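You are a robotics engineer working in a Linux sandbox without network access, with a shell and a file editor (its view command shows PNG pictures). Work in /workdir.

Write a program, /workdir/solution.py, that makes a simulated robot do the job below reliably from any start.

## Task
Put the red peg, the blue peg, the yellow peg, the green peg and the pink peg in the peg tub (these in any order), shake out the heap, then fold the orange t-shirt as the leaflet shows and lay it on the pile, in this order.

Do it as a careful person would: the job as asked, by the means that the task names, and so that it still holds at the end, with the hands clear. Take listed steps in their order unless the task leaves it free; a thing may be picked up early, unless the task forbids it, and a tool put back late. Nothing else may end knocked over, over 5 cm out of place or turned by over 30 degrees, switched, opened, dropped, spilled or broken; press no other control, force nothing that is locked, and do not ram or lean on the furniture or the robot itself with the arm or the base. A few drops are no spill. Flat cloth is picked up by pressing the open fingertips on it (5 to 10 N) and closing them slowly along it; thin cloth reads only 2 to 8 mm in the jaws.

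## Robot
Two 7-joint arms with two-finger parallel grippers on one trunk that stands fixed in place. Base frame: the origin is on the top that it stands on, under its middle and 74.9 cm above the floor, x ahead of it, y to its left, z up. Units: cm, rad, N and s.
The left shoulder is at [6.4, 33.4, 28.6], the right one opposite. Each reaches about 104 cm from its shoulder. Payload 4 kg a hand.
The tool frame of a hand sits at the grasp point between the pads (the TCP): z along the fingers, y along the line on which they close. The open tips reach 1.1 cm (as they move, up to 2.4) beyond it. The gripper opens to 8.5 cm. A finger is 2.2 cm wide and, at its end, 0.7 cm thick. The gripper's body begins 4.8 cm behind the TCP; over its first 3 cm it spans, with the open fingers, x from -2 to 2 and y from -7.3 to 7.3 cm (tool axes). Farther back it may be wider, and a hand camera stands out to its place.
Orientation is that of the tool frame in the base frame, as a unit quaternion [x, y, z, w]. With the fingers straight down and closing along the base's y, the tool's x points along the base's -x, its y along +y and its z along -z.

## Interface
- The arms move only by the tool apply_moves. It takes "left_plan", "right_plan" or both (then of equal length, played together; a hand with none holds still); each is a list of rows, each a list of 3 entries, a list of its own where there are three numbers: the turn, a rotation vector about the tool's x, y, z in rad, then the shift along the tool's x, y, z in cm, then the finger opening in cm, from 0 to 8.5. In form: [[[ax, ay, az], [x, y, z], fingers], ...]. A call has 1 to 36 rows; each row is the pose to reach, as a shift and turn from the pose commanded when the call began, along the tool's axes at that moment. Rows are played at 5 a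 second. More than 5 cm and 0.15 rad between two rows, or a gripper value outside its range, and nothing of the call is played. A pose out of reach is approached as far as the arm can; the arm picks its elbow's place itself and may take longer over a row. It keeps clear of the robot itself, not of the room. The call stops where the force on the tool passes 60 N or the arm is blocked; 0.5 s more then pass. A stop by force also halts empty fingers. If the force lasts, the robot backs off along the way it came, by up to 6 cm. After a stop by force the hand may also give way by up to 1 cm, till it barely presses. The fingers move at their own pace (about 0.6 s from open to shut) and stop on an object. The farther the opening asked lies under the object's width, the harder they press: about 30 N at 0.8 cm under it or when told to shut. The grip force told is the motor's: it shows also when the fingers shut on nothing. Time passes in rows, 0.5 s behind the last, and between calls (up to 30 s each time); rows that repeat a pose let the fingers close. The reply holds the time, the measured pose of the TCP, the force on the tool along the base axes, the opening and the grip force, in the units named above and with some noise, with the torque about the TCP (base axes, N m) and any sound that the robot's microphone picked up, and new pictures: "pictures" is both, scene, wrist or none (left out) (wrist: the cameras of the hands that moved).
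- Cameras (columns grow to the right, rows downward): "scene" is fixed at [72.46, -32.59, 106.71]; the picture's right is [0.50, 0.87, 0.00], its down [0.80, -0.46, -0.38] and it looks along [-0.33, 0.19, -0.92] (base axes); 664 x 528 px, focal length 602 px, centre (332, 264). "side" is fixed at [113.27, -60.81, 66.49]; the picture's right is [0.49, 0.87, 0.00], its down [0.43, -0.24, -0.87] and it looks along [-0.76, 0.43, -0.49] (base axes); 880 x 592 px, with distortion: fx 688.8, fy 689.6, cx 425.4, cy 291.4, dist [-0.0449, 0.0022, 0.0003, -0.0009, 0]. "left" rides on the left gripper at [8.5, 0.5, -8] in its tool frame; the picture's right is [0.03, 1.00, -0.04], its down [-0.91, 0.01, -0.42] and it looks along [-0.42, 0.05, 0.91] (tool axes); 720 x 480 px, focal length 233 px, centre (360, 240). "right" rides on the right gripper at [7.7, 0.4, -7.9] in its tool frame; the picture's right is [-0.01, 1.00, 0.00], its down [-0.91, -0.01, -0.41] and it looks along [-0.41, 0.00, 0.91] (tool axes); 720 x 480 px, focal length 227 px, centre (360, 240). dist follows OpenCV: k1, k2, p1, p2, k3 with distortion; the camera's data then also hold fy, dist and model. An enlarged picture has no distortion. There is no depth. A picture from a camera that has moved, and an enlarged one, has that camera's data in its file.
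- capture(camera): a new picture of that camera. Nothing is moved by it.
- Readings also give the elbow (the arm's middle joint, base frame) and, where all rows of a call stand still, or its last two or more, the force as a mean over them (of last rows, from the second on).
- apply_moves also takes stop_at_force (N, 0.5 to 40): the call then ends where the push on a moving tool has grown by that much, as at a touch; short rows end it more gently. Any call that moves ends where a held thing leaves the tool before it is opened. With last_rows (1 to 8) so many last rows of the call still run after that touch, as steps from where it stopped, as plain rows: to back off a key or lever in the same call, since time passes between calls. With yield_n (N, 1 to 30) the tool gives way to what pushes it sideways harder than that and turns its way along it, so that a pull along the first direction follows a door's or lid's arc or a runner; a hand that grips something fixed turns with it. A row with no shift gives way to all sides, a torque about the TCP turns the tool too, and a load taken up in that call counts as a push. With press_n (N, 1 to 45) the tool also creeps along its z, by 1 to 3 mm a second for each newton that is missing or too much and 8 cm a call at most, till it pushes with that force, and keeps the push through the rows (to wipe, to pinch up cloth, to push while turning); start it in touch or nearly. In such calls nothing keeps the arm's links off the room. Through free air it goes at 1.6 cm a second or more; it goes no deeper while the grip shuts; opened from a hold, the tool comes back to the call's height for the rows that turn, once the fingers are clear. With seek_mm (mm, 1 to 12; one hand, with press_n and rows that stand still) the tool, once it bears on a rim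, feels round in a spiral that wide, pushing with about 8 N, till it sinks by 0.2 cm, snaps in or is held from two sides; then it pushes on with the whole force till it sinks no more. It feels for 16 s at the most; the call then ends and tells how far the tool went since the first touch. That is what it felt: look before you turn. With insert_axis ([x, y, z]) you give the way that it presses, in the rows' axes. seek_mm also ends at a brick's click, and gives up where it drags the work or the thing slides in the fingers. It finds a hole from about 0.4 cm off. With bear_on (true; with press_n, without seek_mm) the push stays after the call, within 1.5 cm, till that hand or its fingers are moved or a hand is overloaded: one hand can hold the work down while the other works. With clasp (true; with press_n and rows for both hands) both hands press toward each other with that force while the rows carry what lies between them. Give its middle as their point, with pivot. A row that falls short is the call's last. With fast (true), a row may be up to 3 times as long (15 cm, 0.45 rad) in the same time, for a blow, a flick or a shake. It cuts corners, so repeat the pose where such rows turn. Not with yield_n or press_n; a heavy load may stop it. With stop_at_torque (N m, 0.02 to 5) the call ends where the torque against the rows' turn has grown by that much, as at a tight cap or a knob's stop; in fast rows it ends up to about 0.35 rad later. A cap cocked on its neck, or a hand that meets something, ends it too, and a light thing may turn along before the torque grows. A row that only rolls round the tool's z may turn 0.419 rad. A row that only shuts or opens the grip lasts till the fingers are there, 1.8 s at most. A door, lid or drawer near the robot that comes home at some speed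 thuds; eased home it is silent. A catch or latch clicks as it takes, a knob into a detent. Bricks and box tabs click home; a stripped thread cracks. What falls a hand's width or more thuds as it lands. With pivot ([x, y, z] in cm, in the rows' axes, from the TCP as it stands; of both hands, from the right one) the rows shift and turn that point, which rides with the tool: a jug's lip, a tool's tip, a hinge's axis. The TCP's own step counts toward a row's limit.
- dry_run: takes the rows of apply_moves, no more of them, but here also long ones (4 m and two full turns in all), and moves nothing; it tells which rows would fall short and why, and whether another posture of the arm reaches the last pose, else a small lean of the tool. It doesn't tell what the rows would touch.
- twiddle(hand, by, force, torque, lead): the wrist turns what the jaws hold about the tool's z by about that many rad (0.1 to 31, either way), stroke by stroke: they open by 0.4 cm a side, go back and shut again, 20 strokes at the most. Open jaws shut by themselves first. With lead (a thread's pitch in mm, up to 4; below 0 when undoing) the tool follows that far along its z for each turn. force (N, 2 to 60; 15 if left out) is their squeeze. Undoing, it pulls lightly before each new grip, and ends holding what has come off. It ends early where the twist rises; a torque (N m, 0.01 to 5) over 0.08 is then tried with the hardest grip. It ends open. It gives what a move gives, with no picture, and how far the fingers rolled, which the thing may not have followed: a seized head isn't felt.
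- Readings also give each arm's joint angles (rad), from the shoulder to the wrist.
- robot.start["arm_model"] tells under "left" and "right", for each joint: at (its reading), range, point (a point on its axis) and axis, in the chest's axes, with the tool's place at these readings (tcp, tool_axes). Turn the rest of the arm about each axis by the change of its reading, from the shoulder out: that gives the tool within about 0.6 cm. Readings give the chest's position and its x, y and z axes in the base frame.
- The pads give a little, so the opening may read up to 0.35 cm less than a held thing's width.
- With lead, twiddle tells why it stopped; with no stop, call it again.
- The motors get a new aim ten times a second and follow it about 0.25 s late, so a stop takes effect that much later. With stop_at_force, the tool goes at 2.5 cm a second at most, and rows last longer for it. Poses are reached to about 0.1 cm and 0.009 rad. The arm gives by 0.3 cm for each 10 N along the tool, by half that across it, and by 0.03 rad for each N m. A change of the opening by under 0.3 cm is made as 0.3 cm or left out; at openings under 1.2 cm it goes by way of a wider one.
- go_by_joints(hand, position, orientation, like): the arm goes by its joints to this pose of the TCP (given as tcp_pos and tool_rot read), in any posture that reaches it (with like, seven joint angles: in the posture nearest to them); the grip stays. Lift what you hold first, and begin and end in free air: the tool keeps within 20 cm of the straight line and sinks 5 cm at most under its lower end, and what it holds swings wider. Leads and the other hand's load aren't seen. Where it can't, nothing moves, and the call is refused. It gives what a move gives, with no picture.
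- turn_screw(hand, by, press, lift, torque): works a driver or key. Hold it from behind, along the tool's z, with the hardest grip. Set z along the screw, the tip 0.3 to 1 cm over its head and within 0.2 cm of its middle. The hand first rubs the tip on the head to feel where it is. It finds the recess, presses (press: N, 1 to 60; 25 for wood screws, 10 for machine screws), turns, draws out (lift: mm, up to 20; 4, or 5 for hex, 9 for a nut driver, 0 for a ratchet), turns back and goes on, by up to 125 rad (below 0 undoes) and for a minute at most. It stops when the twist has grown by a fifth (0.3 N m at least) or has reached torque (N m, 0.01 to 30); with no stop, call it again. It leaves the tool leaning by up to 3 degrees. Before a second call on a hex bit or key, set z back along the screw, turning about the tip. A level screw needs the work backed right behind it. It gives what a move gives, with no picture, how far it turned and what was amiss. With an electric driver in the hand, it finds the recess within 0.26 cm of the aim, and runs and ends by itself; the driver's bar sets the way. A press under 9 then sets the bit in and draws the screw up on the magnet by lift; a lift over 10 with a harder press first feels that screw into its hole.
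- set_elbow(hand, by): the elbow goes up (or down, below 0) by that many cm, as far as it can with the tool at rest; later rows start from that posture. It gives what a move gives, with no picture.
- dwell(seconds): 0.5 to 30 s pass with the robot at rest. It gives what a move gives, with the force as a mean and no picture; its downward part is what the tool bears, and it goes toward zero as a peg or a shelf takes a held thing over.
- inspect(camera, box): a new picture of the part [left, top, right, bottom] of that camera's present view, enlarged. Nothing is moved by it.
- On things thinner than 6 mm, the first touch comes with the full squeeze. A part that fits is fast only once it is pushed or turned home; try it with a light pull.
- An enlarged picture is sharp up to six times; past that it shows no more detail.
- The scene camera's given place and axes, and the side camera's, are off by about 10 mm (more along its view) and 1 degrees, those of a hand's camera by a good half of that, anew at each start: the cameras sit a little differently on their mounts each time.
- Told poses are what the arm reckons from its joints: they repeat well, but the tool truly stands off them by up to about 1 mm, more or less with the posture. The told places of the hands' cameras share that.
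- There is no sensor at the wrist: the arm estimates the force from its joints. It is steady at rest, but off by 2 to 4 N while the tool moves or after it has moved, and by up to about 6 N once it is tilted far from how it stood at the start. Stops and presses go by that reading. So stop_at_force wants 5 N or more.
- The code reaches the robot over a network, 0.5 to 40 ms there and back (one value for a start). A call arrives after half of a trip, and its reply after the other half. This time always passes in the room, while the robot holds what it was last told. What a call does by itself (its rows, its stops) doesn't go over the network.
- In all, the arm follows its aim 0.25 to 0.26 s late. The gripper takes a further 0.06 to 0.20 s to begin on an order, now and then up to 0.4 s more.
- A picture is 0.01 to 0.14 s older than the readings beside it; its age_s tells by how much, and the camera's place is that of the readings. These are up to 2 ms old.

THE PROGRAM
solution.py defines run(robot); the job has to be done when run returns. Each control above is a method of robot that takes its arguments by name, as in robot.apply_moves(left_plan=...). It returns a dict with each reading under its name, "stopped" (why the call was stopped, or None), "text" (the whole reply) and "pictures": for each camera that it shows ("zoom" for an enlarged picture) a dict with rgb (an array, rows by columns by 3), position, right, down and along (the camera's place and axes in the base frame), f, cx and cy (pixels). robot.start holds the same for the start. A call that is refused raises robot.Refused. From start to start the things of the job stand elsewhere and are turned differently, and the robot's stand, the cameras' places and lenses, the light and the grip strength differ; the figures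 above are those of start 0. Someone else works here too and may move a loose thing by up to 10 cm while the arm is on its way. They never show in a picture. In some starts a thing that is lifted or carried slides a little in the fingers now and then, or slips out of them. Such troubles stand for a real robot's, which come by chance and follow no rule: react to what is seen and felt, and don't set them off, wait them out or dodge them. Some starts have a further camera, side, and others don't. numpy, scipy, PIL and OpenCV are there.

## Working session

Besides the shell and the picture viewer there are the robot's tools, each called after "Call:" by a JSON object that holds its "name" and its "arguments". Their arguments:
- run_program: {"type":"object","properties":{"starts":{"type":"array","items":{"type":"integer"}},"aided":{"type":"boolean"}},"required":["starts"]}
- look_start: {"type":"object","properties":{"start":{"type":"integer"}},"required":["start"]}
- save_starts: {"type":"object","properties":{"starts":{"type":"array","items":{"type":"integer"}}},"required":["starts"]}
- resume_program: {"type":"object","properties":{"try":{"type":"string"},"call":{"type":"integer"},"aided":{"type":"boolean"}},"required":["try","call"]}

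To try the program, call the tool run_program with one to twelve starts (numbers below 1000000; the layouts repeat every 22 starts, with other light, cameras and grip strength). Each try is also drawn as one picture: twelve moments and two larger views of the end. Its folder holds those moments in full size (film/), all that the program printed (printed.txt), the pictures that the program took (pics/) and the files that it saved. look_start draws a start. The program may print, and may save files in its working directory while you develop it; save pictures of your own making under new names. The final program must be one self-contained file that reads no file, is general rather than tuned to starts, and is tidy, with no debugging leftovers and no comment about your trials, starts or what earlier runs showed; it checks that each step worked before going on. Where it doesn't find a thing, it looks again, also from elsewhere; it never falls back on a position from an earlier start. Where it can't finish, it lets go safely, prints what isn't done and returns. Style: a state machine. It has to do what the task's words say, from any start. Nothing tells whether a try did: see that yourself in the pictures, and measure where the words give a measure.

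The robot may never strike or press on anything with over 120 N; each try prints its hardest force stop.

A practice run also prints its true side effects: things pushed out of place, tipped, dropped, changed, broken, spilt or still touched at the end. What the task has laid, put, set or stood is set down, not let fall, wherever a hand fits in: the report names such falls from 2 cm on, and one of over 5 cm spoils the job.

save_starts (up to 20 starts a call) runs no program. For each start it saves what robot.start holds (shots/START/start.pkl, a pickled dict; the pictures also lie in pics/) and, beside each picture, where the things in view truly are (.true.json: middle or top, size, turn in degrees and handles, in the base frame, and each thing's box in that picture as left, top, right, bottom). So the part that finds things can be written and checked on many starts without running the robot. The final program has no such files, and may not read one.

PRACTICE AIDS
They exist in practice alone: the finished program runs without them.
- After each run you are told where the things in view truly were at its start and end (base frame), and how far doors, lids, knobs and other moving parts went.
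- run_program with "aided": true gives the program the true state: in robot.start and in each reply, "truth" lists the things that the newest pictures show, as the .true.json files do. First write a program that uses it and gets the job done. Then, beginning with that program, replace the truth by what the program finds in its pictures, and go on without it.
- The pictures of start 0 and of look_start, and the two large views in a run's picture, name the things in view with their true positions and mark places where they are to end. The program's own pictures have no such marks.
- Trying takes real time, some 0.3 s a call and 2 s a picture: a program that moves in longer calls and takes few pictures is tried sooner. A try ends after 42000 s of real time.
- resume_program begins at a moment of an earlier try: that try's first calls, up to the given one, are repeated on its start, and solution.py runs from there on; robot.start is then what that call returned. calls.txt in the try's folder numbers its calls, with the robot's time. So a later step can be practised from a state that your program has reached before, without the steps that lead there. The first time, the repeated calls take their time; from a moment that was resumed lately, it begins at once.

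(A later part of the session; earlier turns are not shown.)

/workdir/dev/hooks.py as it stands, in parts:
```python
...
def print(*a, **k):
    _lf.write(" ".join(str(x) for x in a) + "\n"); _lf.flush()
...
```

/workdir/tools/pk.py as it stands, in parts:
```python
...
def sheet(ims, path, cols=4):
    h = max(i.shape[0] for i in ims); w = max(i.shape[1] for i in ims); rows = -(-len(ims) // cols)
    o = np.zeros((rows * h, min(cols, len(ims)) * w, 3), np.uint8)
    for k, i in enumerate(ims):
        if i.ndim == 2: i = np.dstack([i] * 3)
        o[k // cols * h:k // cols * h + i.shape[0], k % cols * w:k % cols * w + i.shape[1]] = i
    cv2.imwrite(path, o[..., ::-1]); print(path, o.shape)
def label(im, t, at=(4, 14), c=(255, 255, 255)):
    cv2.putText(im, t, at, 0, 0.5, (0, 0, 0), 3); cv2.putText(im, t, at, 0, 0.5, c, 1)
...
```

Call:
{"name": "run_program", "arguments": {"starts": [168,169,170,171,172,173,174,175,176,177,178,179]}}

```text
start 168: the program ran to its end; ended at 1034 s after 521 calls; force stops 0; side effects: none; picture: runs/049_start168/film.png
truly, at the start (base frame, cm): red peg middle [28.3, -26.8, 1.0], turned -177.0 degrees; peg tub inside top [16.9, -21.2, 0.8], turned 89.0 degrees; blue peg middle [28.1, -21.4, 1.0], turned 177.0 degrees; yellow peg middle [28.7, -16.0, 1.0], turned -180.0 degrees; green peg middle [40.9, -32.4, 0.6], turned -117.0 degrees; pink peg middle [24.2, -35.0, 0.1], turned -87.0 degrees; orange t-shirt middle [10.0, 15.5, 2.7], its own corners (two of the hem, then the upper outer ends) [[17.8, 16.6, -0.4], [10.7, 15.2, -0.4], [4.3, 25.0, -0.4], [16.1, 8.3, -0.4]], the middle of its top edge [1.5, 17.1, 0.0], 21% lying open; peg board middle [26.9, -21.3, 0.0], turned 89.0 degrees
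truly, at the end (base frame, cm): red peg middle [17.0, -24.7, 1.4], turned 178.0 degrees; peg tub inside top [17.2, -21.3, 0.8], turned 89.0 degrees; blue peg middle [17.5, -17.6, 1.4], turned 176.0 degrees; yellow peg middle [17.1, -21.8, 1.4], turned 177.0 degrees; green peg middle [16.8, -23.0, 2.6], turned 177.0 degrees; pink peg middle [16.9, -19.6, 1.4], turned 174.0 degrees; orange t-shirt middle [30.0, 41.0, 6.2], its own corners (two of the hem, then the upper outer ends) [[25.3, 35.3, 5.0], [22.0, 42.1, 4.9], [25.6, 45.5, 7.1], [27.9, 34.1, 6.9]], the middle of its top edge [21.1, 35.7, 4.7], 27% lying open; folded cream t-shirt middle [29.8, 40.9, 3.5], turned 118.0 degrees; folded blue t-shirt middle [29.6, 42.1, 1.4], turned 116.0 degrees; pile board middle [29.6, 41.4, 0.0], turned 117.0 degrees
shake_out: what was held left the fingers

start 169: the program ran to its end; ended at 790 s after 407 calls; force stops 0; side effects: none; picture: runs/049_start169/film.png
truly, at the start (base frame, cm): red peg middle [19.2, -37.5, 0.1], turned -40.0 degrees; peg tub inside top [28.3, -10.6, 0.8], turned 5.0 degrees; blue peg middle [29.3, -21.8, 1.0], turned 93.0 degrees; yellow peg middle [34.7, -21.9, 1.0], turned 96.0 degrees; green peg middle [17.1, -28.4, 0.1], turned 114.0 degrees; pink peg middle [33.6, -36.8, 0.8], turned -141.0 degrees; orange t-shirt middle [65.0, 1.7, 2.6], its own corners (two of the hem, then the upper outer ends) [[65.5, -6.2, -0.4], [64.7, 1.0, -0.4], [74.8, 6.7, -0.4], [57.4, -3.9, -0.4]], the middle of its top edge [67.2, 10.1, 0.0], 20% lying open; peg tub middle [28.3, -10.6, 2.2], turned 5.0 degrees; folding leaflet middle [52.4, 27.0, 12.7], turned 11.0 degrees; peg board middle [29.2, -20.6, -0.1], turned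 5.0 degrees
truly, at the end (base frame, cm): red peg middle [29.9, -10.3, 1.4], turned -83.0 degrees; peg tub inside top [28.3, -10.6, 0.8], turned 5.0 degrees; blue peg middle [24.7, -11.4, 1.4], turned 99.0 degrees; yellow peg middle [31.7, -10.2, 1.4], turned 96.0 degrees; green peg middle [28.2, -10.9, 1.4], turned 100.0 degrees; pink peg middle [26.5, -10.8, 1.4], turned -81.0 degrees; orange t-shirt middle [99.5, -13.5, 5.9], its own corners (two of the hem, then the upper outer ends) [[94.3, -8.0, 4.9], [104.8, -3.7, 5.0], [104.5, -8.1, 6.6], [95.9, -14.0, 6.3]], the middle of its top edge [97.2, -1.3, 4.7], 28% lying open; folding leaflet middle [52.4, 27.0, 12.7], turned 11.0 degrees
lay_on_pile: a move fell short

start 170: the program ran to its end; ended at 216 s after 142 calls; force stops 0; side effects: none; picture: runs/049_start170/film.png
truly, at the start (base frame, cm): red peg middle [27.1, 70.4, -0.4], turned 165.0 degrees; peg tub inside top [41.1, 43.1, 0.3], turned -145.0 degrees; blue peg middle [34.7, 52.3, 0.5], turned -57.0 degrees; yellow peg middle [29.9, 49.7, 0.5], turned -54.0 degrees; green peg middle [32.0, 62.5, 0.5], turned -61.0 degrees; pink peg middle [26.3, 58.4, 0.5], turned -48.0 degrees; orange t-shirt middle [14.3, 14.5, 2.2], its own corners (two of the hem, then the upper outer ends) [[10.1, 21.3, -0.8], [14.3, 15.3, -0.8], [8.0, 5.5, -0.9], [18.5, 23.0, -0.9]], the middle of its top edge [16.3, 6.1, -0.5], 21% lying open; folding leaflet middle [33.6, -5.3, 12.3], turned -130.0 degrees; peg board middle [35.4, 51.3, -0.5], turned -145.0 degrees
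truly, at the end (base frame, cm): red peg middle [42.4, 44.1, 1.6], turned 126.0 degrees; peg tub inside top [41.1, 43.1, 0.3], turned -145.0 degrees; blue peg middle [37.8, 41.1, 0.9], turned -59.0 degrees; yellow peg middle [43.8, 45.0, 0.9], turned -55.0 degrees; green peg middle [39.9, 41.9, 0.9], turned -57.0 degrees; pink peg middle [41.1, 43.0, 0.9], turned -53.0 degrees; orange t-shirt middle [14.3, 14.5, 2.2], its own corners (two of the hem, then the upper outer ends) [[10.1, 21.3, -0.8], [14.3, 15.3, -0.8], [8.0, 5.5, -0.9], [18.5, 23.0, -0.9]], the middle of its top edge [16.3, 6.1, -0.5], 21% lying open; peg tub middle [41.1, 43.1, 1.7], turned -145.0 degrees; peg board middle [35.4, 51.3, -0.5], turned -145.0 degrees
study_pile: the arms can't get there
study_pile: the arms can't get there
study_pile: the arms can't get there
study_pile: the arms can't get there
study_pile: the arms can't get there
study_pile: the arms can't get there
study_pile: the arms can't get there
study_pile: the arms can't get there
study_pile: the arms can't get there
Not done: shake out the heap; fold the t-shirt; lay it neatly on the pile

start 171: the program ran to its end; ended at 482 s after 258 calls; force stops 0; side effects: none; picture: runs/049_start171/film.png
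truly, at the start (base frame, cm): red peg middle [17.6, -30.3, 0.5], turned 8.0 degrees; peg tub inside top [19.4, -16.7, 1.2], turned 86.0 degrees; blue peg middle [30.6, -17.4, 1.4], turned 174.0 degrees; yellow peg middle [31.5, -12.1, 1.4], turned 177.0 degrees; green peg middle [46.7, -25.5, 0.7], turned -118.0 degrees; pink peg middle [43.1, -13.9, 1.4], turned -83.0 degrees; orange t-shirt middle [14.9, 16.5, 3.1], its own corners (two of the hem, then the upper outer ends) [[22.7, 18.0, 0.1], [15.6, 16.2, 0.1], [8.7, 25.6, 0.0], [21.4, 9.6, 0.0]], the middle of its top edge [6.3, 17.6, 0.4], 21% lying open
truly, at the end (base frame, cm): red peg middle [20.1, -16.6, 1.8], turned -4.0 degrees; peg tub inside top [19.8, -16.6, 1.2], turned 86.0 degrees; blue peg middle [19.6, -20.1, 1.8], turned 175.0 degrees; yellow peg middle [20.4, -13.3, 1.8], turned 175.0 degrees; green peg middle [20.4, -14.9, 2.0], turned 178.0 degrees; pink peg middle [20.0, -18.5, 1.8], turned -5.0 degrees; orange t-shirt middle [38.7, 45.6, 6.4], its own corners (two of the hem, then the upper outer ends) [[30.0, 41.0, 5.3], [28.6, 46.5, 5.6], [32.0, 50.0, 6.0], [37.6, 42.3, 6.5]], the middle of its top edge [28.5, 42.7, 5.3], 25% lying open; folded cream t-shirt middle [37.5, 45.5, 3.9], turned 101.0 degrees; folded blue t-shirt middle [37.3, 45.7, 1.8], turned 99.0 degrees; pile board middle [37.5, 46.0, 0.4], turned 100.0 degrees

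start 172: the program ran to its end; ended at 1764 s after 916 calls; force stops 0; side effects: none; picture: runs/049_start172/film.png
truly, at the start (base frame, cm): red peg middle [15.6, -35.0, -0.1], turned -84.0 degrees; peg tub inside top [24.6, -10.0, 0.6], turned 5.0 degrees; blue peg middle [25.7, -21.1, 0.8], turned 93.0 degrees; yellow peg middle [31.1, -21.2, 0.8], turned 96.0 degrees; green peg middle [12.2, -11.9, -0.1], turned -64.0 degrees; pink peg middle [29.8, -33.6, 0.8], turned -19.0 degrees; orange t-shirt middle [57.8, 0.1, 2.5], its own corners (two of the hem, then the upper outer ends) [[61.3, -7.1, -0.5], [57.8, -0.7, -0.5], [65.1, 8.4, -0.6], [52.8, -7.9, -0.6]], the middle of its top edge [56.7, 8.7, -0.2], 21% lying open; peg tub middle [24.6, -10.0, 2.0], turned 5.0 degrees; folding leaflet middle [49.3, 25.9, 12.6], turned 0.0 degrees; peg board middle [25.5, -20.0, -0.2], turned 5.0 degrees
truly, at the end (base frame, cm): red peg middle [26.5, -9.9, 1.4], turned -84.0 degrees; peg tub inside top [24.6, -10.0, 0.6], turned 5.0 degrees; blue peg middle [21.0, -10.6, 1.2], turned 95.0 degrees; yellow peg middle [28.2, -9.8, 1.2], turned 92.0 degrees; green peg middle [24.7, -10.1, 1.2], turned -87.0 degrees; pink peg middle [22.7, -10.7, 1.2], turned -87.0 degrees; orange t-shirt middle [82.6, -11.2, 5.7], its own corners (two of the hem, then the upper outer ends) [[75.6, -7.6, 4.8], [82.7, -2.5, 4.8], [85.4, -4.3, 5.7], [77.0, -12.0, 6.5]], the middle of its top edge [77.1, -0.9, 4.5], 27% lying open; folding leaflet middle [49.3, 25.9, 12.6], turned 0.0 degrees
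fold_hem: a move fell short
lay_on_pile: a move fell short
lay_on_pile: a move fell short
lay_by_hem: what was held left the fingers

start 173: the program ran to its end; ended at 544 s after 285 calls; force stops 0; side effects: none; picture: runs/049_start173/film.png
truly, at the start (base frame, cm): red peg middle [27.7, -31.4, -0.1], turned 29.0 degrees; peg tub inside top [19.2, -18.0, 0.6], turned 89.0 degrees; blue peg middle [30.4, -18.3, 0.8], turned 177.0 degrees; yellow peg middle [31.1, -12.9, 0.8], turned 180.0 degrees; green peg middle [43.2, -26.7, 0.8], turned -85.0 degrees; pink peg middle [40.3, -15.1, 0.8], turned -174.0 degrees; orange t-shirt middle [13.1, 16.2, 2.5], its own corners (two of the hem, then the upper outer ends) [[20.7, 18.4, -0.5], [13.9, 16.0, -0.5], [6.1, 24.7, -0.6], [20.2, 9.9, -0.6]], the middle of its top edge [4.5, 16.5, -0.2], 20% lying open; peg board middle [29.2, -18.2, -0.2], turned 89.0 degrees
truly, at the end (base frame, cm): red peg middle [20.0, -17.7, 1.2], turned -2.0 degrees; peg tub inside top [20.0, -17.8, 0.6], turned 89.0 degrees; blue peg middle [20.3, -14.3, 1.2], turned 177.0 degrees; yellow peg middle [20.2, -21.3, 1.2], turned 177.0 degrees; green peg middle [19.8, -19.4, 1.2], turned 175.0 degrees; pink peg middle [20.1, -16.0, 1.2], turned -179.0 degrees; orange t-shirt middle [32.0, 46.8, 5.9], its own corners (two of the hem, then the upper outer ends) [[24.2, 40.3, 5.0], [22.7, 49.5, 4.8], [26.3, 53.5, 7.2], [31.8, 39.1, 6.0]], the middle of its top edge [21.2, 44.2, 4.6], 26% lying open; folded cream t-shirt middle [30.8, 47.1, 3.3], turned 104.0 degrees; folded blue t-shirt middle [30.6, 47.3, 1.2], turned 101.0 degrees; pile board middle [30.8, 47.6, -0.2], turned 103.0 degrees

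start 174: the program ran to its end; ended at 941 s after 466 calls; force stops 1, the hardest at 75 N; side effects: none; picture: runs/049_start174/film.png
truly, at the start (base frame, cm): red peg middle [23.6, -16.3, 0.7], turned 177.0 degrees; peg tub inside top [12.8, -9.6, 0.5], turned 83.0 degrees; blue peg middle [24.0, -10.9, 0.7], turned 171.0 degrees; yellow peg middle [25.2, -5.6, 0.7], turned 174.0 degrees; green peg middle [35.2, -25.9, -0.2], turned -60.0 degrees; pink peg middle [36.7, -9.6, 0.7], turned 91.0 degrees; orange t-shirt middle [30.9, 19.6, 2.1], its own corners (two of the hem, then the upper outer ends) [[38.4, 20.2, 0.0], [34.6, 20.8, -0.6], [28.4, 30.7, -0.7], [37.5, 17.4, -0.7]], the middle of its top edge [24.6, 22.5, -0.7], 19% lying open; peg board middle [22.8, -10.7, -0.3], turned 83.0 degrees; peg tub middle [12.8, -9.6, 1.9], turned 83.0 degrees
truly, at the end (base frame, cm): red peg middle [13.4, -5.9, 1.1], turned 174.0 degrees; peg tub inside top [12.8, -9.6, 0.5], turned 83.0 degrees; blue peg middle [12.8, -12.9, 1.1], turned 174.0 degrees; yellow peg middle [13.1, -7.9, 1.1], turned 174.0 degrees; green peg middle [13.5, -11.3, 1.1], turned -9.0 degrees; pink peg middle [13.5, -9.5, 1.1], turned -5.0 degrees; orange t-shirt middle [31.0, 53.6, 6.1], its own corners (two of the hem, then the upper outer ends) [[23.8, 47.3, 4.5], [23.6, 55.0, 4.6], [24.7, 61.7, 5.8], [31.0, 51.2, 6.7]], the middle of its top edge [19.3, 51.7, 4.5], 25% lying open; folded cream t-shirt middle [29.1, 52.9, 3.2], turned 90.0 degrees; folded blue t-shirt middle [28.3, 53.2, 1.1], turned 89.0 degrees; pile board middle [28.6, 53.1, -0.3], turned 90.0 degrees
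fold_sides: the cloth left the fingers
fold_sides: the arms can't get there
lay_by_hem: a move was stopped: stopped in row 14 (right hand): the force on the tool passed its limit at 75 N (the readings are from after the stop) (hand on the other arm); the commanded pose is now the measured one
fetch_pile: the hands did not hold the board

start 175: the program ran to its end; ended at 446 s after 247 calls; force stops 0; side effects: none; picture: runs/049_start175/film.png
truly, at the start (base frame, cm): red peg middle [53.8, -44.3, 1.1], turned 178.0 degrees; peg tub inside top [42.9, -37.7, 0.9], turned 84.0 degrees; blue peg middle [54.1, -38.9, 1.1], turned 172.0 degrees; yellow peg middle [51.3, -52.3, 0.2], turned 130.0 degrees; green peg middle [69.0, -36.5, 1.1], turned 72.0 degrees; pink peg middle [64.8, -53.6, 0.2], turned 45.0 degrees; orange t-shirt middle [37.7, -8.3, 2.8], its own corners (two of the hem, then the upper outer ends) [[45.6, -8.1, -0.2], [38.3, -8.7, -0.2], [33.1, 1.7, -0.3], [42.9, -16.2, -0.3]], the middle of its top edge [29.4, -5.8, 0.2], 21% lying open; peg tub middle [42.9, -37.7, 2.3], turned 84.0 degrees; peg board middle [52.9, -38.7, 0.1], turned 84.0 degrees; folding leaflet middle [16.3, 0.2, 12.9], turned 83.0 degrees
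truly, at the end (base frame, cm): red peg middle [43.6, -33.5, 1.5], turned 174.0 degrees; peg tub inside top [42.9, -37.7, 0.9], turned 84.0 degrees; blue peg middle [43.0, -41.7, 1.5], turned 178.0 degrees; yellow peg middle [42.7, -37.9, 1.5], turned 176.0 degrees; green peg middle [42.9, -39.6, 1.7], turned 180.0 degrees; pink peg middle [43.2, -35.8, 1.5], turned 179.0 degrees; orange t-shirt middle [58.8, 30.2, 6.1], its own corners (two of the hem, then the upper outer ends) [[50.1, 25.8, 4.9], [50.5, 33.1, 5.3], [54.2, 35.4, 6.5], [58.4, 24.3, 5.8]], the middle of its top edge [46.9, 29.1, 4.9], 26% lying open; peg tub middle [42.9, -37.7, 2.3], turned 84.0 degrees; peg board middle [52.9, -38.7, 0.1], turned 84.0 degrees; folded cream t-shirt middle [57.4, 30.7, 3.7], turned 93.0 degrees; folded blue t-shirt middle [57.2, 30.9, 1.5], turned 91.0 degrees; pile board middle [57.5, 31.1, 0.1], turned 92.0 degrees

start 176: the program ran to its end; ended at 609 s after 325 calls; force stops 0; side effects: none; picture: runs/049_start176/film.png
truly, at the start (base frame, cm): red peg middle [23.7, -23.7, 0.6], turned 100.0 degrees; peg tub inside top [27.8, -11.7, 0.4], turned 6.0 degrees; blue peg middle [15.6, -24.2, -0.3], turned -77.0 degrees; yellow peg middle [34.5, -22.8, 0.6], turned 97.0 degrees; green peg middle [16.5, -35.7, -0.3], turned 150.0 degrees; pink peg middle [33.1, -36.8, 0.6], turned 125.0 degrees; orange t-shirt middle [62.1, -2.2, 2.3], its own corners (two of the hem, then the upper outer ends) [[66.6, -8.8, -0.7], [62.1, -3.0, -0.7], [68.0, 7.1, -0.8], [58.3, -10.8, -0.8]], the middle of its top edge [59.8, 6.2, -0.4], 21% lying open; peg tub middle [27.8, -11.7, 1.8], turned 6.0 degrees; folding leaflet middle [51.6, 24.7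, 12.4], turned 7.0 degrees; peg board middle [28.9, -21.6, -0.4], turned 6.0 degrees
truly, at the end (base frame, cm): red peg middle [28.1, -12.3, 1.0], turned 96.0 degrees; peg tub inside top [28.0, -12.4, 0.4], turned 5.0 degrees; blue peg middle [31.2, -12.2, 1.0], turned -84.0 degrees; yellow peg middle [24.2, -12.9, 1.0], turned 100.0 degrees; green peg middle [30.0, -15.3, 2.2], turned -174.0 degrees; pink peg middle [26.0, -12.5, 1.0], turned 95.0 degrees; orange t-shirt middle [95.1, -11.9, 5.6], its own corners (two of the hem, then the upper outer ends) [[88.2, -5.3, 4.7], [98.7, -2.7, 4.3], [96.2, -7.7, 5.8], [87.4, -13.2, 5.1]], the middle of its top edge [90.1, -1.4, 4.3], 27% lying open; folding leaflet middle [51.6, 24.7, 12.4], turned 7.0 degrees

start 177: the program ran to its end; ended at 549 s after 297 calls; force stops 0; side effects: none; picture: runs/049_start177/film.png
truly, at the start (base frame, cm): red peg middle [28.8, -25.5, 0.5], turned -38.0 degrees; peg tub inside top [17.0, -11.9, 1.2], turned 92.0 degrees; blue peg middle [28.2, -11.6, 1.4], turned 180.0 degrees; yellow peg middle [28.6, -6.1, 1.4], turned -177.0 degrees; green peg middle [41.6, -24.9, 0.5], turned -125.0 degrees; pink peg middle [41.7, -8.0, 1.4], turned -109.0 degrees; orange t-shirt middle [5.4, 15.9, 3.1], its own corners (two of the hem, then the upper outer ends) [[13.3, 16.8, 0.0], [6.1, 15.6, 0.0], [0.0, 25.5, 0.0], [11.3, 8.5, 0.0]], the middle of its top edge [-3.0, 17.7, 0.4], 20% lying open; peg board middle [27.0, -11.6, 0.4], turned 92.0 degrees; peg tub middle [17.0, -11.9, 2.6], turned 92.0 degrees
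truly, at the end (base frame, cm): red peg middle [17.5, -15.9, 1.8], turned -2.0 degrees; peg tub inside top [17.3, -11.8, 1.2], turned 91.0 degrees; blue peg middle [17.2, -8.2, 1.8], turned -178.0 degrees; yellow peg middle [17.5, -14.3, 2.0], turned -174.0 degrees; green peg middle [17.4, -10.4, 1.8], turned -179.0 degrees; pink peg middle [17.4, -12.3, 1.8], turned -179.0 degrees; orange t-shirt middle [26.8, 51.3, 6.3], its own corners (two of the hem, then the upper outer ends) [[21.2, 46.0, 5.4], [20.0, 53.6, 5.1], [20.7, 58.7, 6.0], [19.5, 51.3, 6.0]], the middle of its top edge [15.3, 49.8, 5.1], 28% lying open; folded cream t-shirt middle [26.0, 51.0, 3.9], turned 98.0 degrees; folded blue t-shirt middle [25.7, 51.4, 1.8], turned 96.0 degrees; pile board middle [26.0, 51.3, 0.4], turned 98.0 degrees

start 178: the program ran to its end; ended at 521 s after 283 calls; force stops 0; side effects: none; picture: runs/049_start178/film.png
truly, at the start (base frame, cm): red peg middle [21.2, -16.1, 1.2], turned 96.0 degrees; peg tub inside top [26.3, -4.5, 1.0], turned 2.0 degrees; blue peg middle [26.6, -15.7, 1.2], turned 90.0 degrees; yellow peg middle [12.3, -22.4, 0.3], turned -63.0 degrees; green peg middle [23.3, -25.8, 1.2], turned 86.0 degrees; pink peg middle [29.2, -30.4, 1.2], turned -139.0 degrees; orange t-shirt middle [53.8, 4.0, 2.9], its own corners (two of the hem, then the upper outer ends) [[56.1, -3.6, -0.2], [53.6, 3.3, -0.2], [62.3, 11.1, -0.2], [47.6, -3.1, -0.2]], the middle of its top edge [54.1, 12.7, 0.2], 21% lying open; folding leaflet middle [42.2, 27.5, 13.0], turned 6.0 degrees; peg tub middle [26.3, -4.5, 2.4], turned 2.0 degrees; folded cream t-shirt middle [85.3, -12.8, 3.7], turned -24.0 degrees; peg board middle [26.5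, -14.5, 0.2], turned 2.0 degrees; folded blue t-shirt middle [85.5, -13.5, 1.6], turned -27.0 degrees
truly, at the end (base frame, cm): red peg middle [29.7, -4.4, 1.6], turned 92.0 degrees; peg tub inside top [26.3, -4.5, 1.0], turned 2.0 degrees; blue peg middle [22.9, -4.7, 1.6], turned 92.0 degrees; yellow peg middle [24.6, -4.7, 1.6], turned -89.0 degrees; green peg middle [26.3, -4.5, 1.6], turned 92.0 degrees; pink peg middle [27.9, -4.5, 1.6], turned -88.0 degrees; orange t-shirt middle [84.6, -14.8, 6.3], its own corners (two of the hem, then the upper outer ends) [[81.3, -7.6, 5.0], [90.4, -7.5, 5.1], [94.5, -11.6, 4.9], [75.8, -13.6, 5.9]], the middle of its top edge [89.5, -3.0, 4.9], 27% lying open; folding leaflet middle [42.2, 27.5, 13.0], turned 6.0 degrees

start 179: the program ran to its end; ended at 620 s after 324 calls; force stops 0; side effects: none; picture: runs/049_start179/film.png
truly, at the start (base frame, cm): red peg middle [23.1, -24.8, 0.9], turned 99.0 degrees; peg tub inside top [27.5, -12.9, 0.7], turned 5.0 degrees; blue peg middle [15.6, -30.9, 0.0], turned 156.0 degrees; yellow peg middle [33.9, -24.1, 0.9], turned 96.0 degrees; green peg middle [25.8, -34.3, 0.9], turned 89.0 degrees; pink peg middle [18.1, -38.7, 0.2], turned 62.0 degrees; orange t-shirt middle [59.0, -1.0, 2.6], its own corners (two of the hem, then the upper outer ends) [[59.5, -8.9, -0.4], [58.6, -1.7, -0.4], [68.8, 4.0, -0.5], [51.3, -6.5, -0.5]], the middle of its top edge [61.2, 7.4, -0.1], 21% lying open; peg tub middle [27.5, -12.9, 2.1], turned 5.0 degrees; folding leaflet middle [59.0, 23.3, 12.7], turned 0.0 degrees; peg board middle [28.4, -22.8, -0.1], turned 5.0 degrees
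truly, at the end (base frame, cm): red peg middle [23.2, -13.4, 1.3], turned 96.0 degrees; peg tub inside top [27.0, -12.9, 0.7], turned 4.0 degrees; blue peg middle [27.3, -13.5, 1.3], turned 99.0 degrees; yellow peg middle [30.4, -12.8, 1.3], turned 94.0 degrees; green peg middle [24.8, -13.0, 1.5], turned 96.0 degrees; pink peg middle [28.7, -13.0, 1.5], turned -86.0 degrees; orange t-shirt middle [94.9, -12.7, 5.9], its own corners (two of the hem, then the upper outer ends) [[88.3, -5.8, 5.0], [96.6, -1.8, 4.9], [100.6, -9.8, 5.8], [85.2, -13.9, 6.3]], the middle of its top edge [91.2, -1.8, 4.7], 27% lying open; folding leaflet middle [59.0, 23.3, 12.7], turned 0.0 degrees
fold_sides: the fingers closed on nothing
```

```bash
cd /workdir; python3 tools/widths.py 49; python3 tools/ends.py 49
```

```text
11 boxL boxW w3 w6 w10 w14 w17 w19 l-7.5 l0 l7.5 area
[ 23.3  19.1  17.3  17.4  17.8  18.3  18.2  17.3  20.7  21.6  20.2 382.1]
[ 1.   1.   0.9  0.8  0.9  1.2  1.3  1.2  1.5  0.7  1.9 21.9]
[ 21.8  17.5  15.1  16.4  16.2  16.2  16.   15.3  16.6  20.4  15.4 352.4]
[ 25.4  20.7  18.8  19.4  19.5  20.2  20.   19.1  22.   22.8  23.  418. ]
/workdir/view/a.png (640, 1680, 3)
```

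View /workdir/view/a.png

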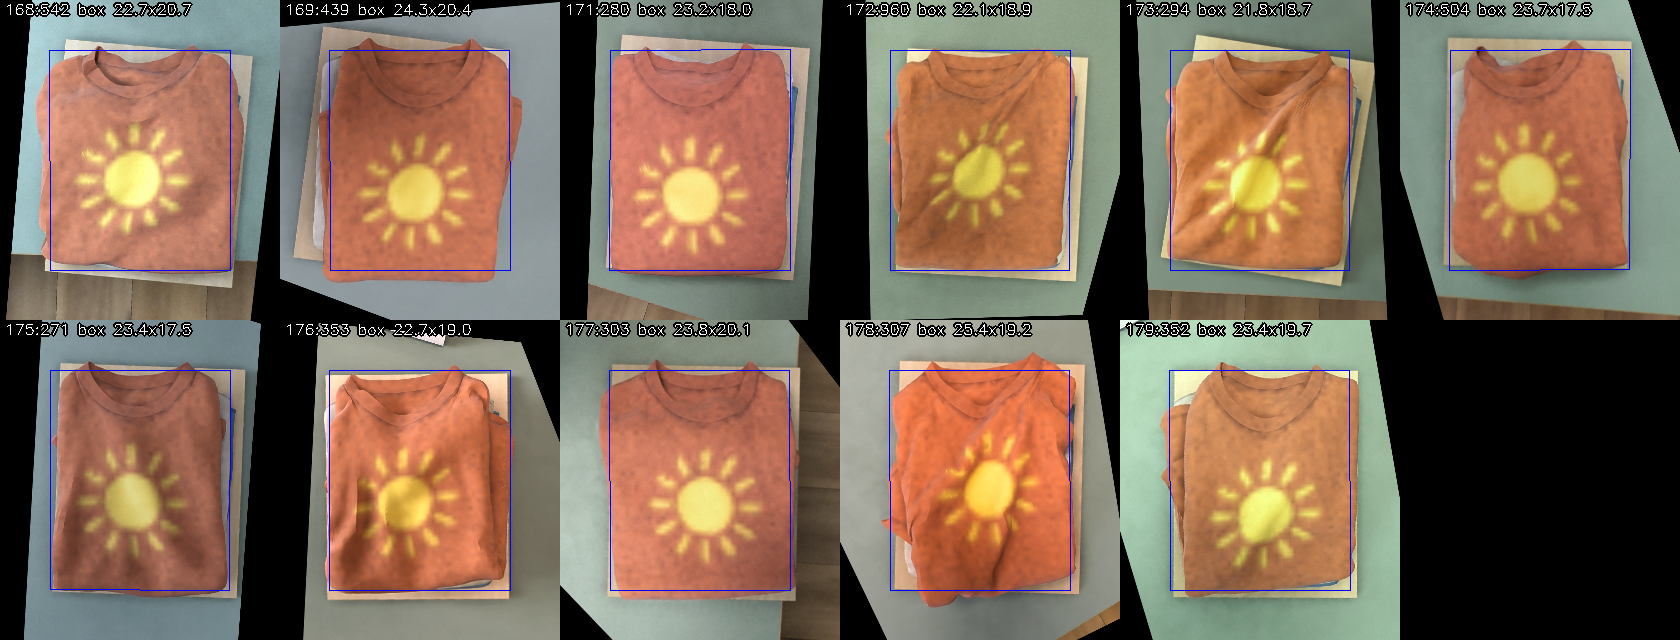

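```bash
cd /workdir && K=6 python3 tools/ends.py 49 173 176 178
```

```text
/workdir/view/a.png (960, 1680, 3)
```

View /workdir/view/a.png

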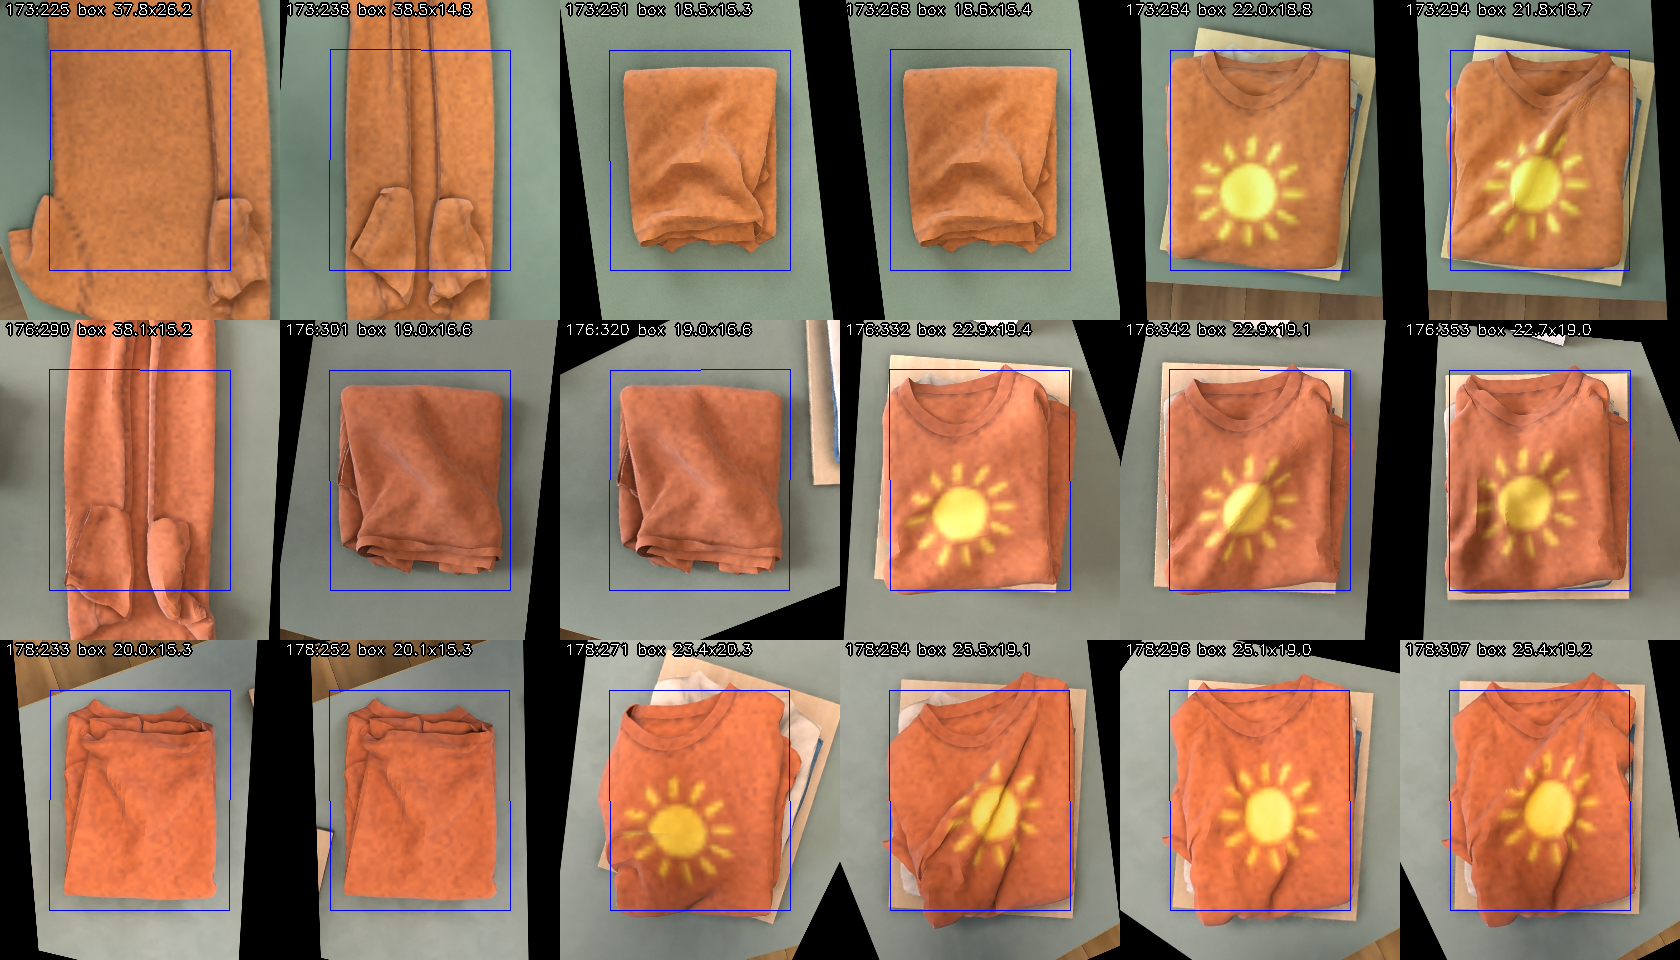

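```bash
cd /workdir && cat > tools/calls.py <<'EOF'
import sys,re
run,s=sys.argv[1:3]; a,b=map(int,sys.argv[3:5])
L=open(f'/workdir/runs/{int(run):03d}_start{s}/calls.txt').read().split('\n')
print(' | '.join(l.replace('apply_moves','m').replace(' s ',' ') for l in L[a-1:b]))
EOF
python3 tools/calls.py 49 178 205 262; echo; grep -hv ' s [a-z_]*$' runs/04[89]_start*/calls.txt | cut -c1-200 | head -30; grep -c . runs/049_start178/calls.txt; ls runs/049_start178/film runs/049_start178/pics | grep -v json | tr '\n' ' '
```

```text
205 381.7 m | 206 383.1 set_elbow | 207 385.3 m | 208 386.3 m | 209 388.4 m | 210 390.9 m | 211 390.9 capture | 212 394.8 m | 213 394.8 capture | 214 394.9 inspect | 215 401.5 m | 216 403.3 set_elbow | 217 405.2 set_elbow | 218 412.6 m | 219 413.8 m | 220 415.4 m | 221 416.9 m | 222 418.4 m | 223 419.8 m | 224 427.3 m | 225 431.9 m | 226 433.9 m | 227 435.5 m | 228 436.6 m | 229 440.3 m | 230 440.4 capture | 231 440.4 inspect | 232 443.0 m | 233 444.4 m | 234 445.7 m | 235 447.7 m | 236 449.0 m | 237 451.6 m | 238 453.3 m | 239 454.3 m | 240 455.4 m | 241 457.7 m | 242 457.7 capture | 243 457.8 inspect | 244 460.8 m | 245 462.2 m | 246 463.5 m | 247 465.0 m | 248 466.3 m | 249 468.7 m | 250 469.6 m | 251 470.9 m | 252 472.6 m | 253 474.8 m | 254 474.9 capture | 255 474.9 inspect | 256 478.3 m | 257 479.7 m | 258 480.9 m | 259 483.1 m | 260 485.1 m | 261 486.0 m | 262 487.0 m

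283
runs/049_start178/film: 00_0s.png 01_32s.png 02_56s.png 03_81s.png 04_105s.png 05_132s.png 06_174s.png 07_218s.png 08_276s.png 09_345s.png 10_427s.png 11_521s.png  runs/049_start178/pics: 000_left.png 000_right.png 000_scene.png 000_side.png 006_left.png 007_right.png 009_left.png 010_right.png 013_left.png 014_right.png 023_right.png 027_left.png 034_left.png 042_right.png 045_left.png 052_left.png 060_right.png 062_left.png 070_left.png 077_right.png 081_right.png 088_right.png 095_right.png 098_right.png 106_right.png 113_right.png 115_right.png 118_left.png 119_zoom.png 132_right.png 133_zoom.png 146_right.png 147_zoom.png 161_right.png 162_zoom.png 176_left.png 178_right.png 179_zoom.png 193_left.png 195_left.png 197_right.png 198_zoom.png 209_left.png 210_zoom.png 221_left.png 222_zoom.png 232_right.png 233_zoom.png 236_left.png 249_left.png 251_right.png 252_zoom.png 270_right.png 271_zoom.png 283_right.png 284_zoom.png 295_right.png 296_zoom.png 306_right.png 307_zoom.png 309_right.png 323_left.png 
```

```bash
cd /workdir && cat tools/bed.py | head -40; ls tools | tr '\n' ' '; for a in 48:156 49:169 49:172 49:174; do python3 - $a <<'EOF'
import sys,glob,os
run,s=sys.argv[1].split(':'); d=f'/workdir/runs/{int(run):03d}_start{s}'
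P=[os.path.basename(f)[:-4] for f in sorted(glob.glob(d+'/pics/*.png')) if not os.path.basename(f).startswith('000')]
L=[l.split() for l in open(d+'/calls.txt') if l.strip()]
C=[l for l in L if l[3] in('capture','inspect')]
print(s,len(P),len(C),' '.join(f"{c[0]}@{float(c[1]):.0f}={p[:5]}" for c,p in zip(C,P) if float(c[1])>130 and (p.endswith('zoom') or not os.path.exists(f"{d}/pics/{int(p[:3])+1:03d}_zoom.png"))))
EOF
done
```

```text
"""bed.py PKL STATE [python statements run before] -> dev/bed.py"""
import sys,pickle,base64,zlib
mem=pickle.load(open(sys.argv[1],'rb'))['mem']
open('/workdir/dev/bed.py','w').write(f'''

import base64, zlib
_MEM = pickle.loads(zlib.decompress(base64.b64decode("{base64.b64encode(zlib.compress(pickle.dumps(mem))).decode()}")))
def _un(v): return Frame(v[1], v[2]) if isinstance(v, tuple) and len(v) == 3 and isinstance(v[0], str) and v[0] == "F" else v
def run(robot):
    try:
        _S["job"] = job = Job(robot); r = job.room; n = r.grid.shape[0] * r.grid.shape[1]
        for k, v in _MEM["room"].items(): setattr(r, k, _un(v))
        r.top, r.bare = (np.unpackbits(_MEM[k])[:n].reshape(r.grid.shape) > 0 for k in ("top", "bare")); r.update()
        job.eyes.error, job.eyes.tint = _MEM["error"], _MEM["tint"]
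        for k, v in _MEM["job"].items(): setattr(job, k, _un(v))
        job.layout = Layout(r, job.pile)
        {sys.argv[3] if len(sys.argv) > 3 else "pass"}
        job.survey = job.fallback = job.{sys.argv[2]}
        job.run()
    except Exception:
        print(traceback.format_exc())
    print(f"END t={{_S['t']}} real={{time.time()-_t0:.0f}} cpu={{time.process_time():.0f}}")
''')
bed.py blank.py boardcheck.py calls.py cam.py carry.py chain.py cl.sh colours.py dbg.py dry.py ed.py ends.py expo.py fake.py fan.py final.py gain.py gaps.py last.py layreg.py lays.py lb.py leaf.py lg.py mkrooms.py montage.py moved.py mr.py names.py neck.py outl.py ov.py pegcheck.py percheck.py pick.py pilecheck.py piles.py pinches.py pk.py raw.py regress.py rep.sh seat.py seq.py skew.py skew2.py slides.py slip.py st.sh state.py strips.py styles.py surv.py survp.py swjump.py tmp.py tones.py tr.py truth.py widths.py 156 80 80 88@138=109_l 90@143=111_r 96@151=118_r 102@161=125_l 104@165=128_l 107@174=132_z 120@202=147_z 131@223=160_z 144@249=175_z 157@277=189_z 170@304=204_z 182@323=217_z 192@338=228_z 202@352=239_z 212@373=250_z 214@375=252_r 227@410=267_l 230@414=270_z 245@460=287_z 247@462=289_l 261@490=304_r 264@494=307_z 276@521=320_z 287@540=332_z 299@566=345_r 302@567=348_z 316@597=363_z 326@614=373_z 336@630=384_z 347@651=395_z 349@653=397_r 363@689=412_l 366@692=415_z 377@722=427_z 387@736=437_z 389@740=440_l 405@773=456_r
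169 78 78 82@132=102_r 88@142=109_l 91@148=112_r 94@153=116_z 106@178=130_z 117@198=143_z 130@224=158_z 143@252=173_z 156@280=188_z 166@297=199_z 177@317=211_z 187@337=222_z 189@340=225_r 205@377=242_l 208@380=246_z 224@423=263_l 227@426=266_z 229@430=269_l 244@461=285_r 247@463=288_z 259@488=301_z 271@511=314_z 285@540=329_z 298@569=343_z 311@595=357_z 324@622=370_z 334@639=381_z 344@656=391_z 356@679=404_z 358@682=406_r 371@714=420_r 374@717=423_z 389@756=439_z 392@760=442_l 404@784=455_r
172 169 169 83@136=103_l 90@148=111_l 92@153=113_r 98@160=120_r 105@172=129_l 107@176=131_l 110@180=134_z 122@209=149_z 135@233=164_z 148@259=178_z 161@288=193_z 174@316=208_z 187@343=222_z 198@361=234_z 208@378=245_z 216@393=254_z 226@414=265_z 228@416=267_r 242@450=282_r 245@452=286_z 261@493=303_z 263@495=305_r 276@520=319_r 279@525=322_z 291@552=335_z 303@576=348_z 318@607=364_z 330@636=377_l 333@638=380_z 344@657=392_z 354@674=402_z 364@698=413_z 366@701=415_r 382@736=432_l 385@739=435_z 400@779=451_r 403@781=454_z 406@786=457_l 420@812=472_r 423@815=475_z 435@839=487_z 447@862=500_z 461@890=514_z 474@921=528_z 487@950=541_z 499@973=554_z 509@990=564_z 519@1003=574_z 529@1024=585_z 532@1028=588_r 545@1057=601_l 548@1060=604_z 559@1089=616_z 569@1104=626_z 579@1119=636_z 589@1137=647_z 591@1141=649_l 603@1165=661_r 606@1167=664_z 618@1194=677_z 631@1218=690_z 645@1246=704_z 659@1278=719_z 672@1308=732_z 685@1339=746_l 688@1342=749_z 691@1344=752_z 703@1370=764_z 714@1390=776_z 727@1418=789_z 739@1448=801_l 742@1451=804_z 756@1481=819_z 769@1508=832_z 782@1534=845_z 793@1553=857_z 803@1569=867_z 813@1590=877_z 815@1592=879_r 830@1628=895_l 833@1631=898_z 845@1662=910_z 858@1679=923_z 872@1697=937_z 884@1712=950_z 894@1725=960_z 896@1727=962_l 913@1759=979_r
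174 89 89 78@134=097_r 84@140=104_r 90@150=111_l 92@154=114_l 95@166=118_z 106@194=131_z 118@220=145_z 131@244=160_z 143@273=174_r 146@274=177_z 160@312=193_r 163@314=196_z 177@342=212_z 187@358=223_z 210@401=248_z 223@432=262_r 227@436=266_z 242@475=283_z 256@505=298_r 259@507=301_z 269@523=311_z 282@545=325_z 296@582=340_z 299@584=343_z 311@607=356_z 322@631=368_z 336@657=383_z 350@699=398_r 353@700=401_z 365@729=414_r 368@732=417_z 379@750=428_z 396@779=446_z 406@798=456_z 408@802=458_l 421@834=472_z 423@839=474_l 426@851=477_z 439@891=491_z 451@913=504_z 453@916=506_l 463@937=516_l
```

```bash
cd /workdir && cat tools/fake.py | head -50; python3 tools/calls.py 48 156 230 245;  python3 tools/calls.py 49 169 208 227; python3 tools/calls.py 49 172 245 261;  python3 tools/calls.py 49 172 385 403; python3 tools/calls.py 49 172 548 559; cat > tools/zs.py <<'EOF'
"""zs.py run:start:pic ... raw pictures of final-build runs"""
import sys; sys.path.insert(0,'/workdir/tools')
from pk import *
ims=[]; W=int(os.environ.get('W',280))
for a in sys.argv[1:]:
    r,s,cs=a.split(':')
    for c in cs.split(','):
        f=glob.glob(f'/workdir/runs/{int(r):03d}_start{s}/pics/{int(c):03d}_*.png')[0]; i=cv2.imread(f)[...,::-1]
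        k=min(W/i.shape[1],W*0.8/i.shape[0]); im=cv2.resize(i,None,fx=k,fy=k,interpolation=cv2.INTER_AREA); label(im,f'{s}:{c}'); ims.append(im)
sheet(ims,'/workdir/view/a.png',int(os.environ.get('N',6)))
EOF
python3 tools/zs.py 48:156:270,287 49:169:246,266 49:172:245,254,265,303,402,413,454,564,574,585,616,626,636,647,910,923,937,950,960
```

```text
"""a robot that reaches every pose at once, and a shirt made of a polygon: to try the planning alone"""
import sys,time,math; sys.path.insert(0,'/workdir/tools')
from pk import *
from scipy.spatial.transform import Rotation as R
class Fake:
    class Refused(Exception): pass
    def __init__(s):
        s.start=pickle.load(open('/workdir/shots/0/start.pkl','rb')); s.n=dict(s.start); s.t=0; s.rows=0
    def rep(s):
        for h in S.HANDS:
            tcp=np.array(s.n[h+'_tcp_pos']); ax=R.from_quat(s.n[h+'_tool_rot']).as_matrix()
            s.n[h+'_elbow']=S.raised_elbow(h,tcp-31*ax[:,2])[1]; s.n[h+'_joint angles']=[-S.SIDE[h]*S.azimuth(h,tcp)]
        s.n['stopped']=None; s.n['text']=''; return dict(s.n)
    def apply_moves(s,**k):
        for h in S.HANDS:
            if h+'_plan' in k:
                P=k[h+'_plan']; m=3 if k.get('fast') else 1
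                sh=np.array([[0,0,0]]+[r[1] for r in P]); ro=R.from_rotvec([[0,0,0]]+[r[0] for r in P])
                assert S.norm(np.diff(sh,axis=0)).max()<=5*m and (ro[:-1].inv()*ro[1:]).magnitude().max()<=0.15*m
                a,t,g=P[-1]; r=R.from_quat(s.n[h+'_tool_rot'])
                s.n[h+'_tcp_pos']=np.array(s.n[h+'_tcp_pos'])+r.apply(t); s.n[h+'_tool_rot']=(r*R.from_rotvec(a)).as_quat(); s.n[h+'_opening']=max(g,0.7); n=len(P)
        s.t+=0.2*n+0.5; return s.rep()
    def go_by_joints(s,hand,position,orientation,like):
        s.n[hand+'_tcp_pos']=position; s.n[hand+'_tool_rot']=orientation; return s.rep()
    def set_elbow(s,**k): return s.rep()
    dwell=set_elbow
def poly_shirt(P):
    sh=S.Shirt.__new__(S.Shirt); g=sh.grid=S.Grid(S.Frame(P.mean(0),0.0),(72,72),0.25)
    sh.mask=cv2.fillPoly(np.zeros(g.shape,np.uint8),[np.rint(g.index(P)[:,::-1]).astype(np.int32)],1)>0
    sh.points=g.xy[sh.mask]; sh.face_up=False; sh.found=True; sh.centre=sh.points.mean(0); sh.area=g.area(sh.mask)
    sh.outline=g.place(cv2.findContours(sh.mask.astype(np.uint8),cv2.RETR_EXTERNAL,cv2.CHAIN_APPROX_NONE)[0][0][:,0,::-1]); return sh
def rooms():
    out={}
    for f in sorted(glob.glob('/workdir/runs/0*_start*/log.txt'))[::-1]:
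        r,s=int(f.split('/')[-2][:3]),int(f.split('start')[1][:-8])
        if r>=28 and s%22 not in out and len(files(r,s))>9: out[s%22]=files(r,s)[9]
    for f in glob.glob('/workdir/dev/rooms/*.pkl'): out.setdefault(int(f.split('/')[-1][:-4]),f)
    return dict(sorted(out.items()))
def job(f):
    rb=Fake(); j=S.Job(rb); j.room.__dict__.update(room(load(f)).__dict__)
    for h in S.HANDS: j.arms.grip[h]=4.0; j.arms.unwind(h,[*S.REST[h],S.azimuth(h,S.REST[h]),0,0])
    j.worst=[]; fo=j.arms.follow
    def follow(p,w,**k): j.worst.append(w); return fo(p,w,**k)
    j.arms.follow=follow
    for t in (j.pile,j.board): t.feel=lambda *a,fe=t.feel: fe(*a) or True
    j.see_board=lambda: j.arms.travel({},16)
    return j,rb
def plot(r):
    im=np.zeros(r.grid.shape+(3,),np.uint8); im[r.top]=(0,90,0); im[r.floor>0]=(150,120,60); im[r.heights>0]=(200,200,200)
    im=cv2.resize(im[::-1,::-1],None,fx=2.5,fy=2.5,interpolation=cv2.INTER_NEAREST)
230 413.6 inspect | 231 423.2 m | 232 425.4 set_elbow | 233 432.7 m | 234 433.9 m | 235 435.4 m | 236 436.8 m | 237 444.7 m | 238 447.1 m | 239 450.4 m | 240 451.6 m | 241 452.7 m | 242 456.9 m | 243 459.9 m | 244 459.9 capture | 245 459.9 inspect
208 379.9 inspect | 209 385.9 m | 210 389.8 set_elbow | 211 391.2 m | 212 392.6 m | 213 394.1 m | 214 395.4 m | 215 397.0 m | 216 398.5 m | 217 406.4 m | 218 410.3 m | 219 413.4 m | 220 415.3 m | 221 416.2 m | 222 419.5 m | 223 422.6 m | 224 422.6 capture | 225 426.4 m | 226 426.4 capture | 227 426.5 inspect
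245 452.4 inspect | 246 459.8 m | 247 461.3 m | 248 462.8 m | 249 464.3 m | 250 465.6 m | 251 467.1 m | 252 468.5 m | 253 475.2 m | 254 478.7 m | 255 481.9 m | 256 483.2 m | 257 484.6 m | 258 489.9 m | 259 493.3 m | 260 493.4 capture | 261 493.4 inspect
385 739.3 inspect | 386 747.9 m | 387 749.4 m | 388 751.2 m | 389 752.8 m | 390 754.0 m | 391 755.5 m | 392 756.8 m | 393 764.0 m | 394 767.3 m | 395 770.6 m | 396 771.8 m | 397 772.7 m | 398 776.3 m | 399 779.1 m | 400 779.1 capture | 401 781.1 m | 402 781.1 capture | 403 781.2 inspect
548 1060.1 inspect | 549 1067.3 m | 550 1068.9 m | 551 1070.2 m | 552 1077.4 m | 553 1081.3 m | 554 1082.6 m | 555 1083.9 m | 556 1084.9 m | 557 1089.0 m | 558 1089.0 capture | 559 1089.1 inspect
/workdir/view/a.png (748, 1680, 3)
```

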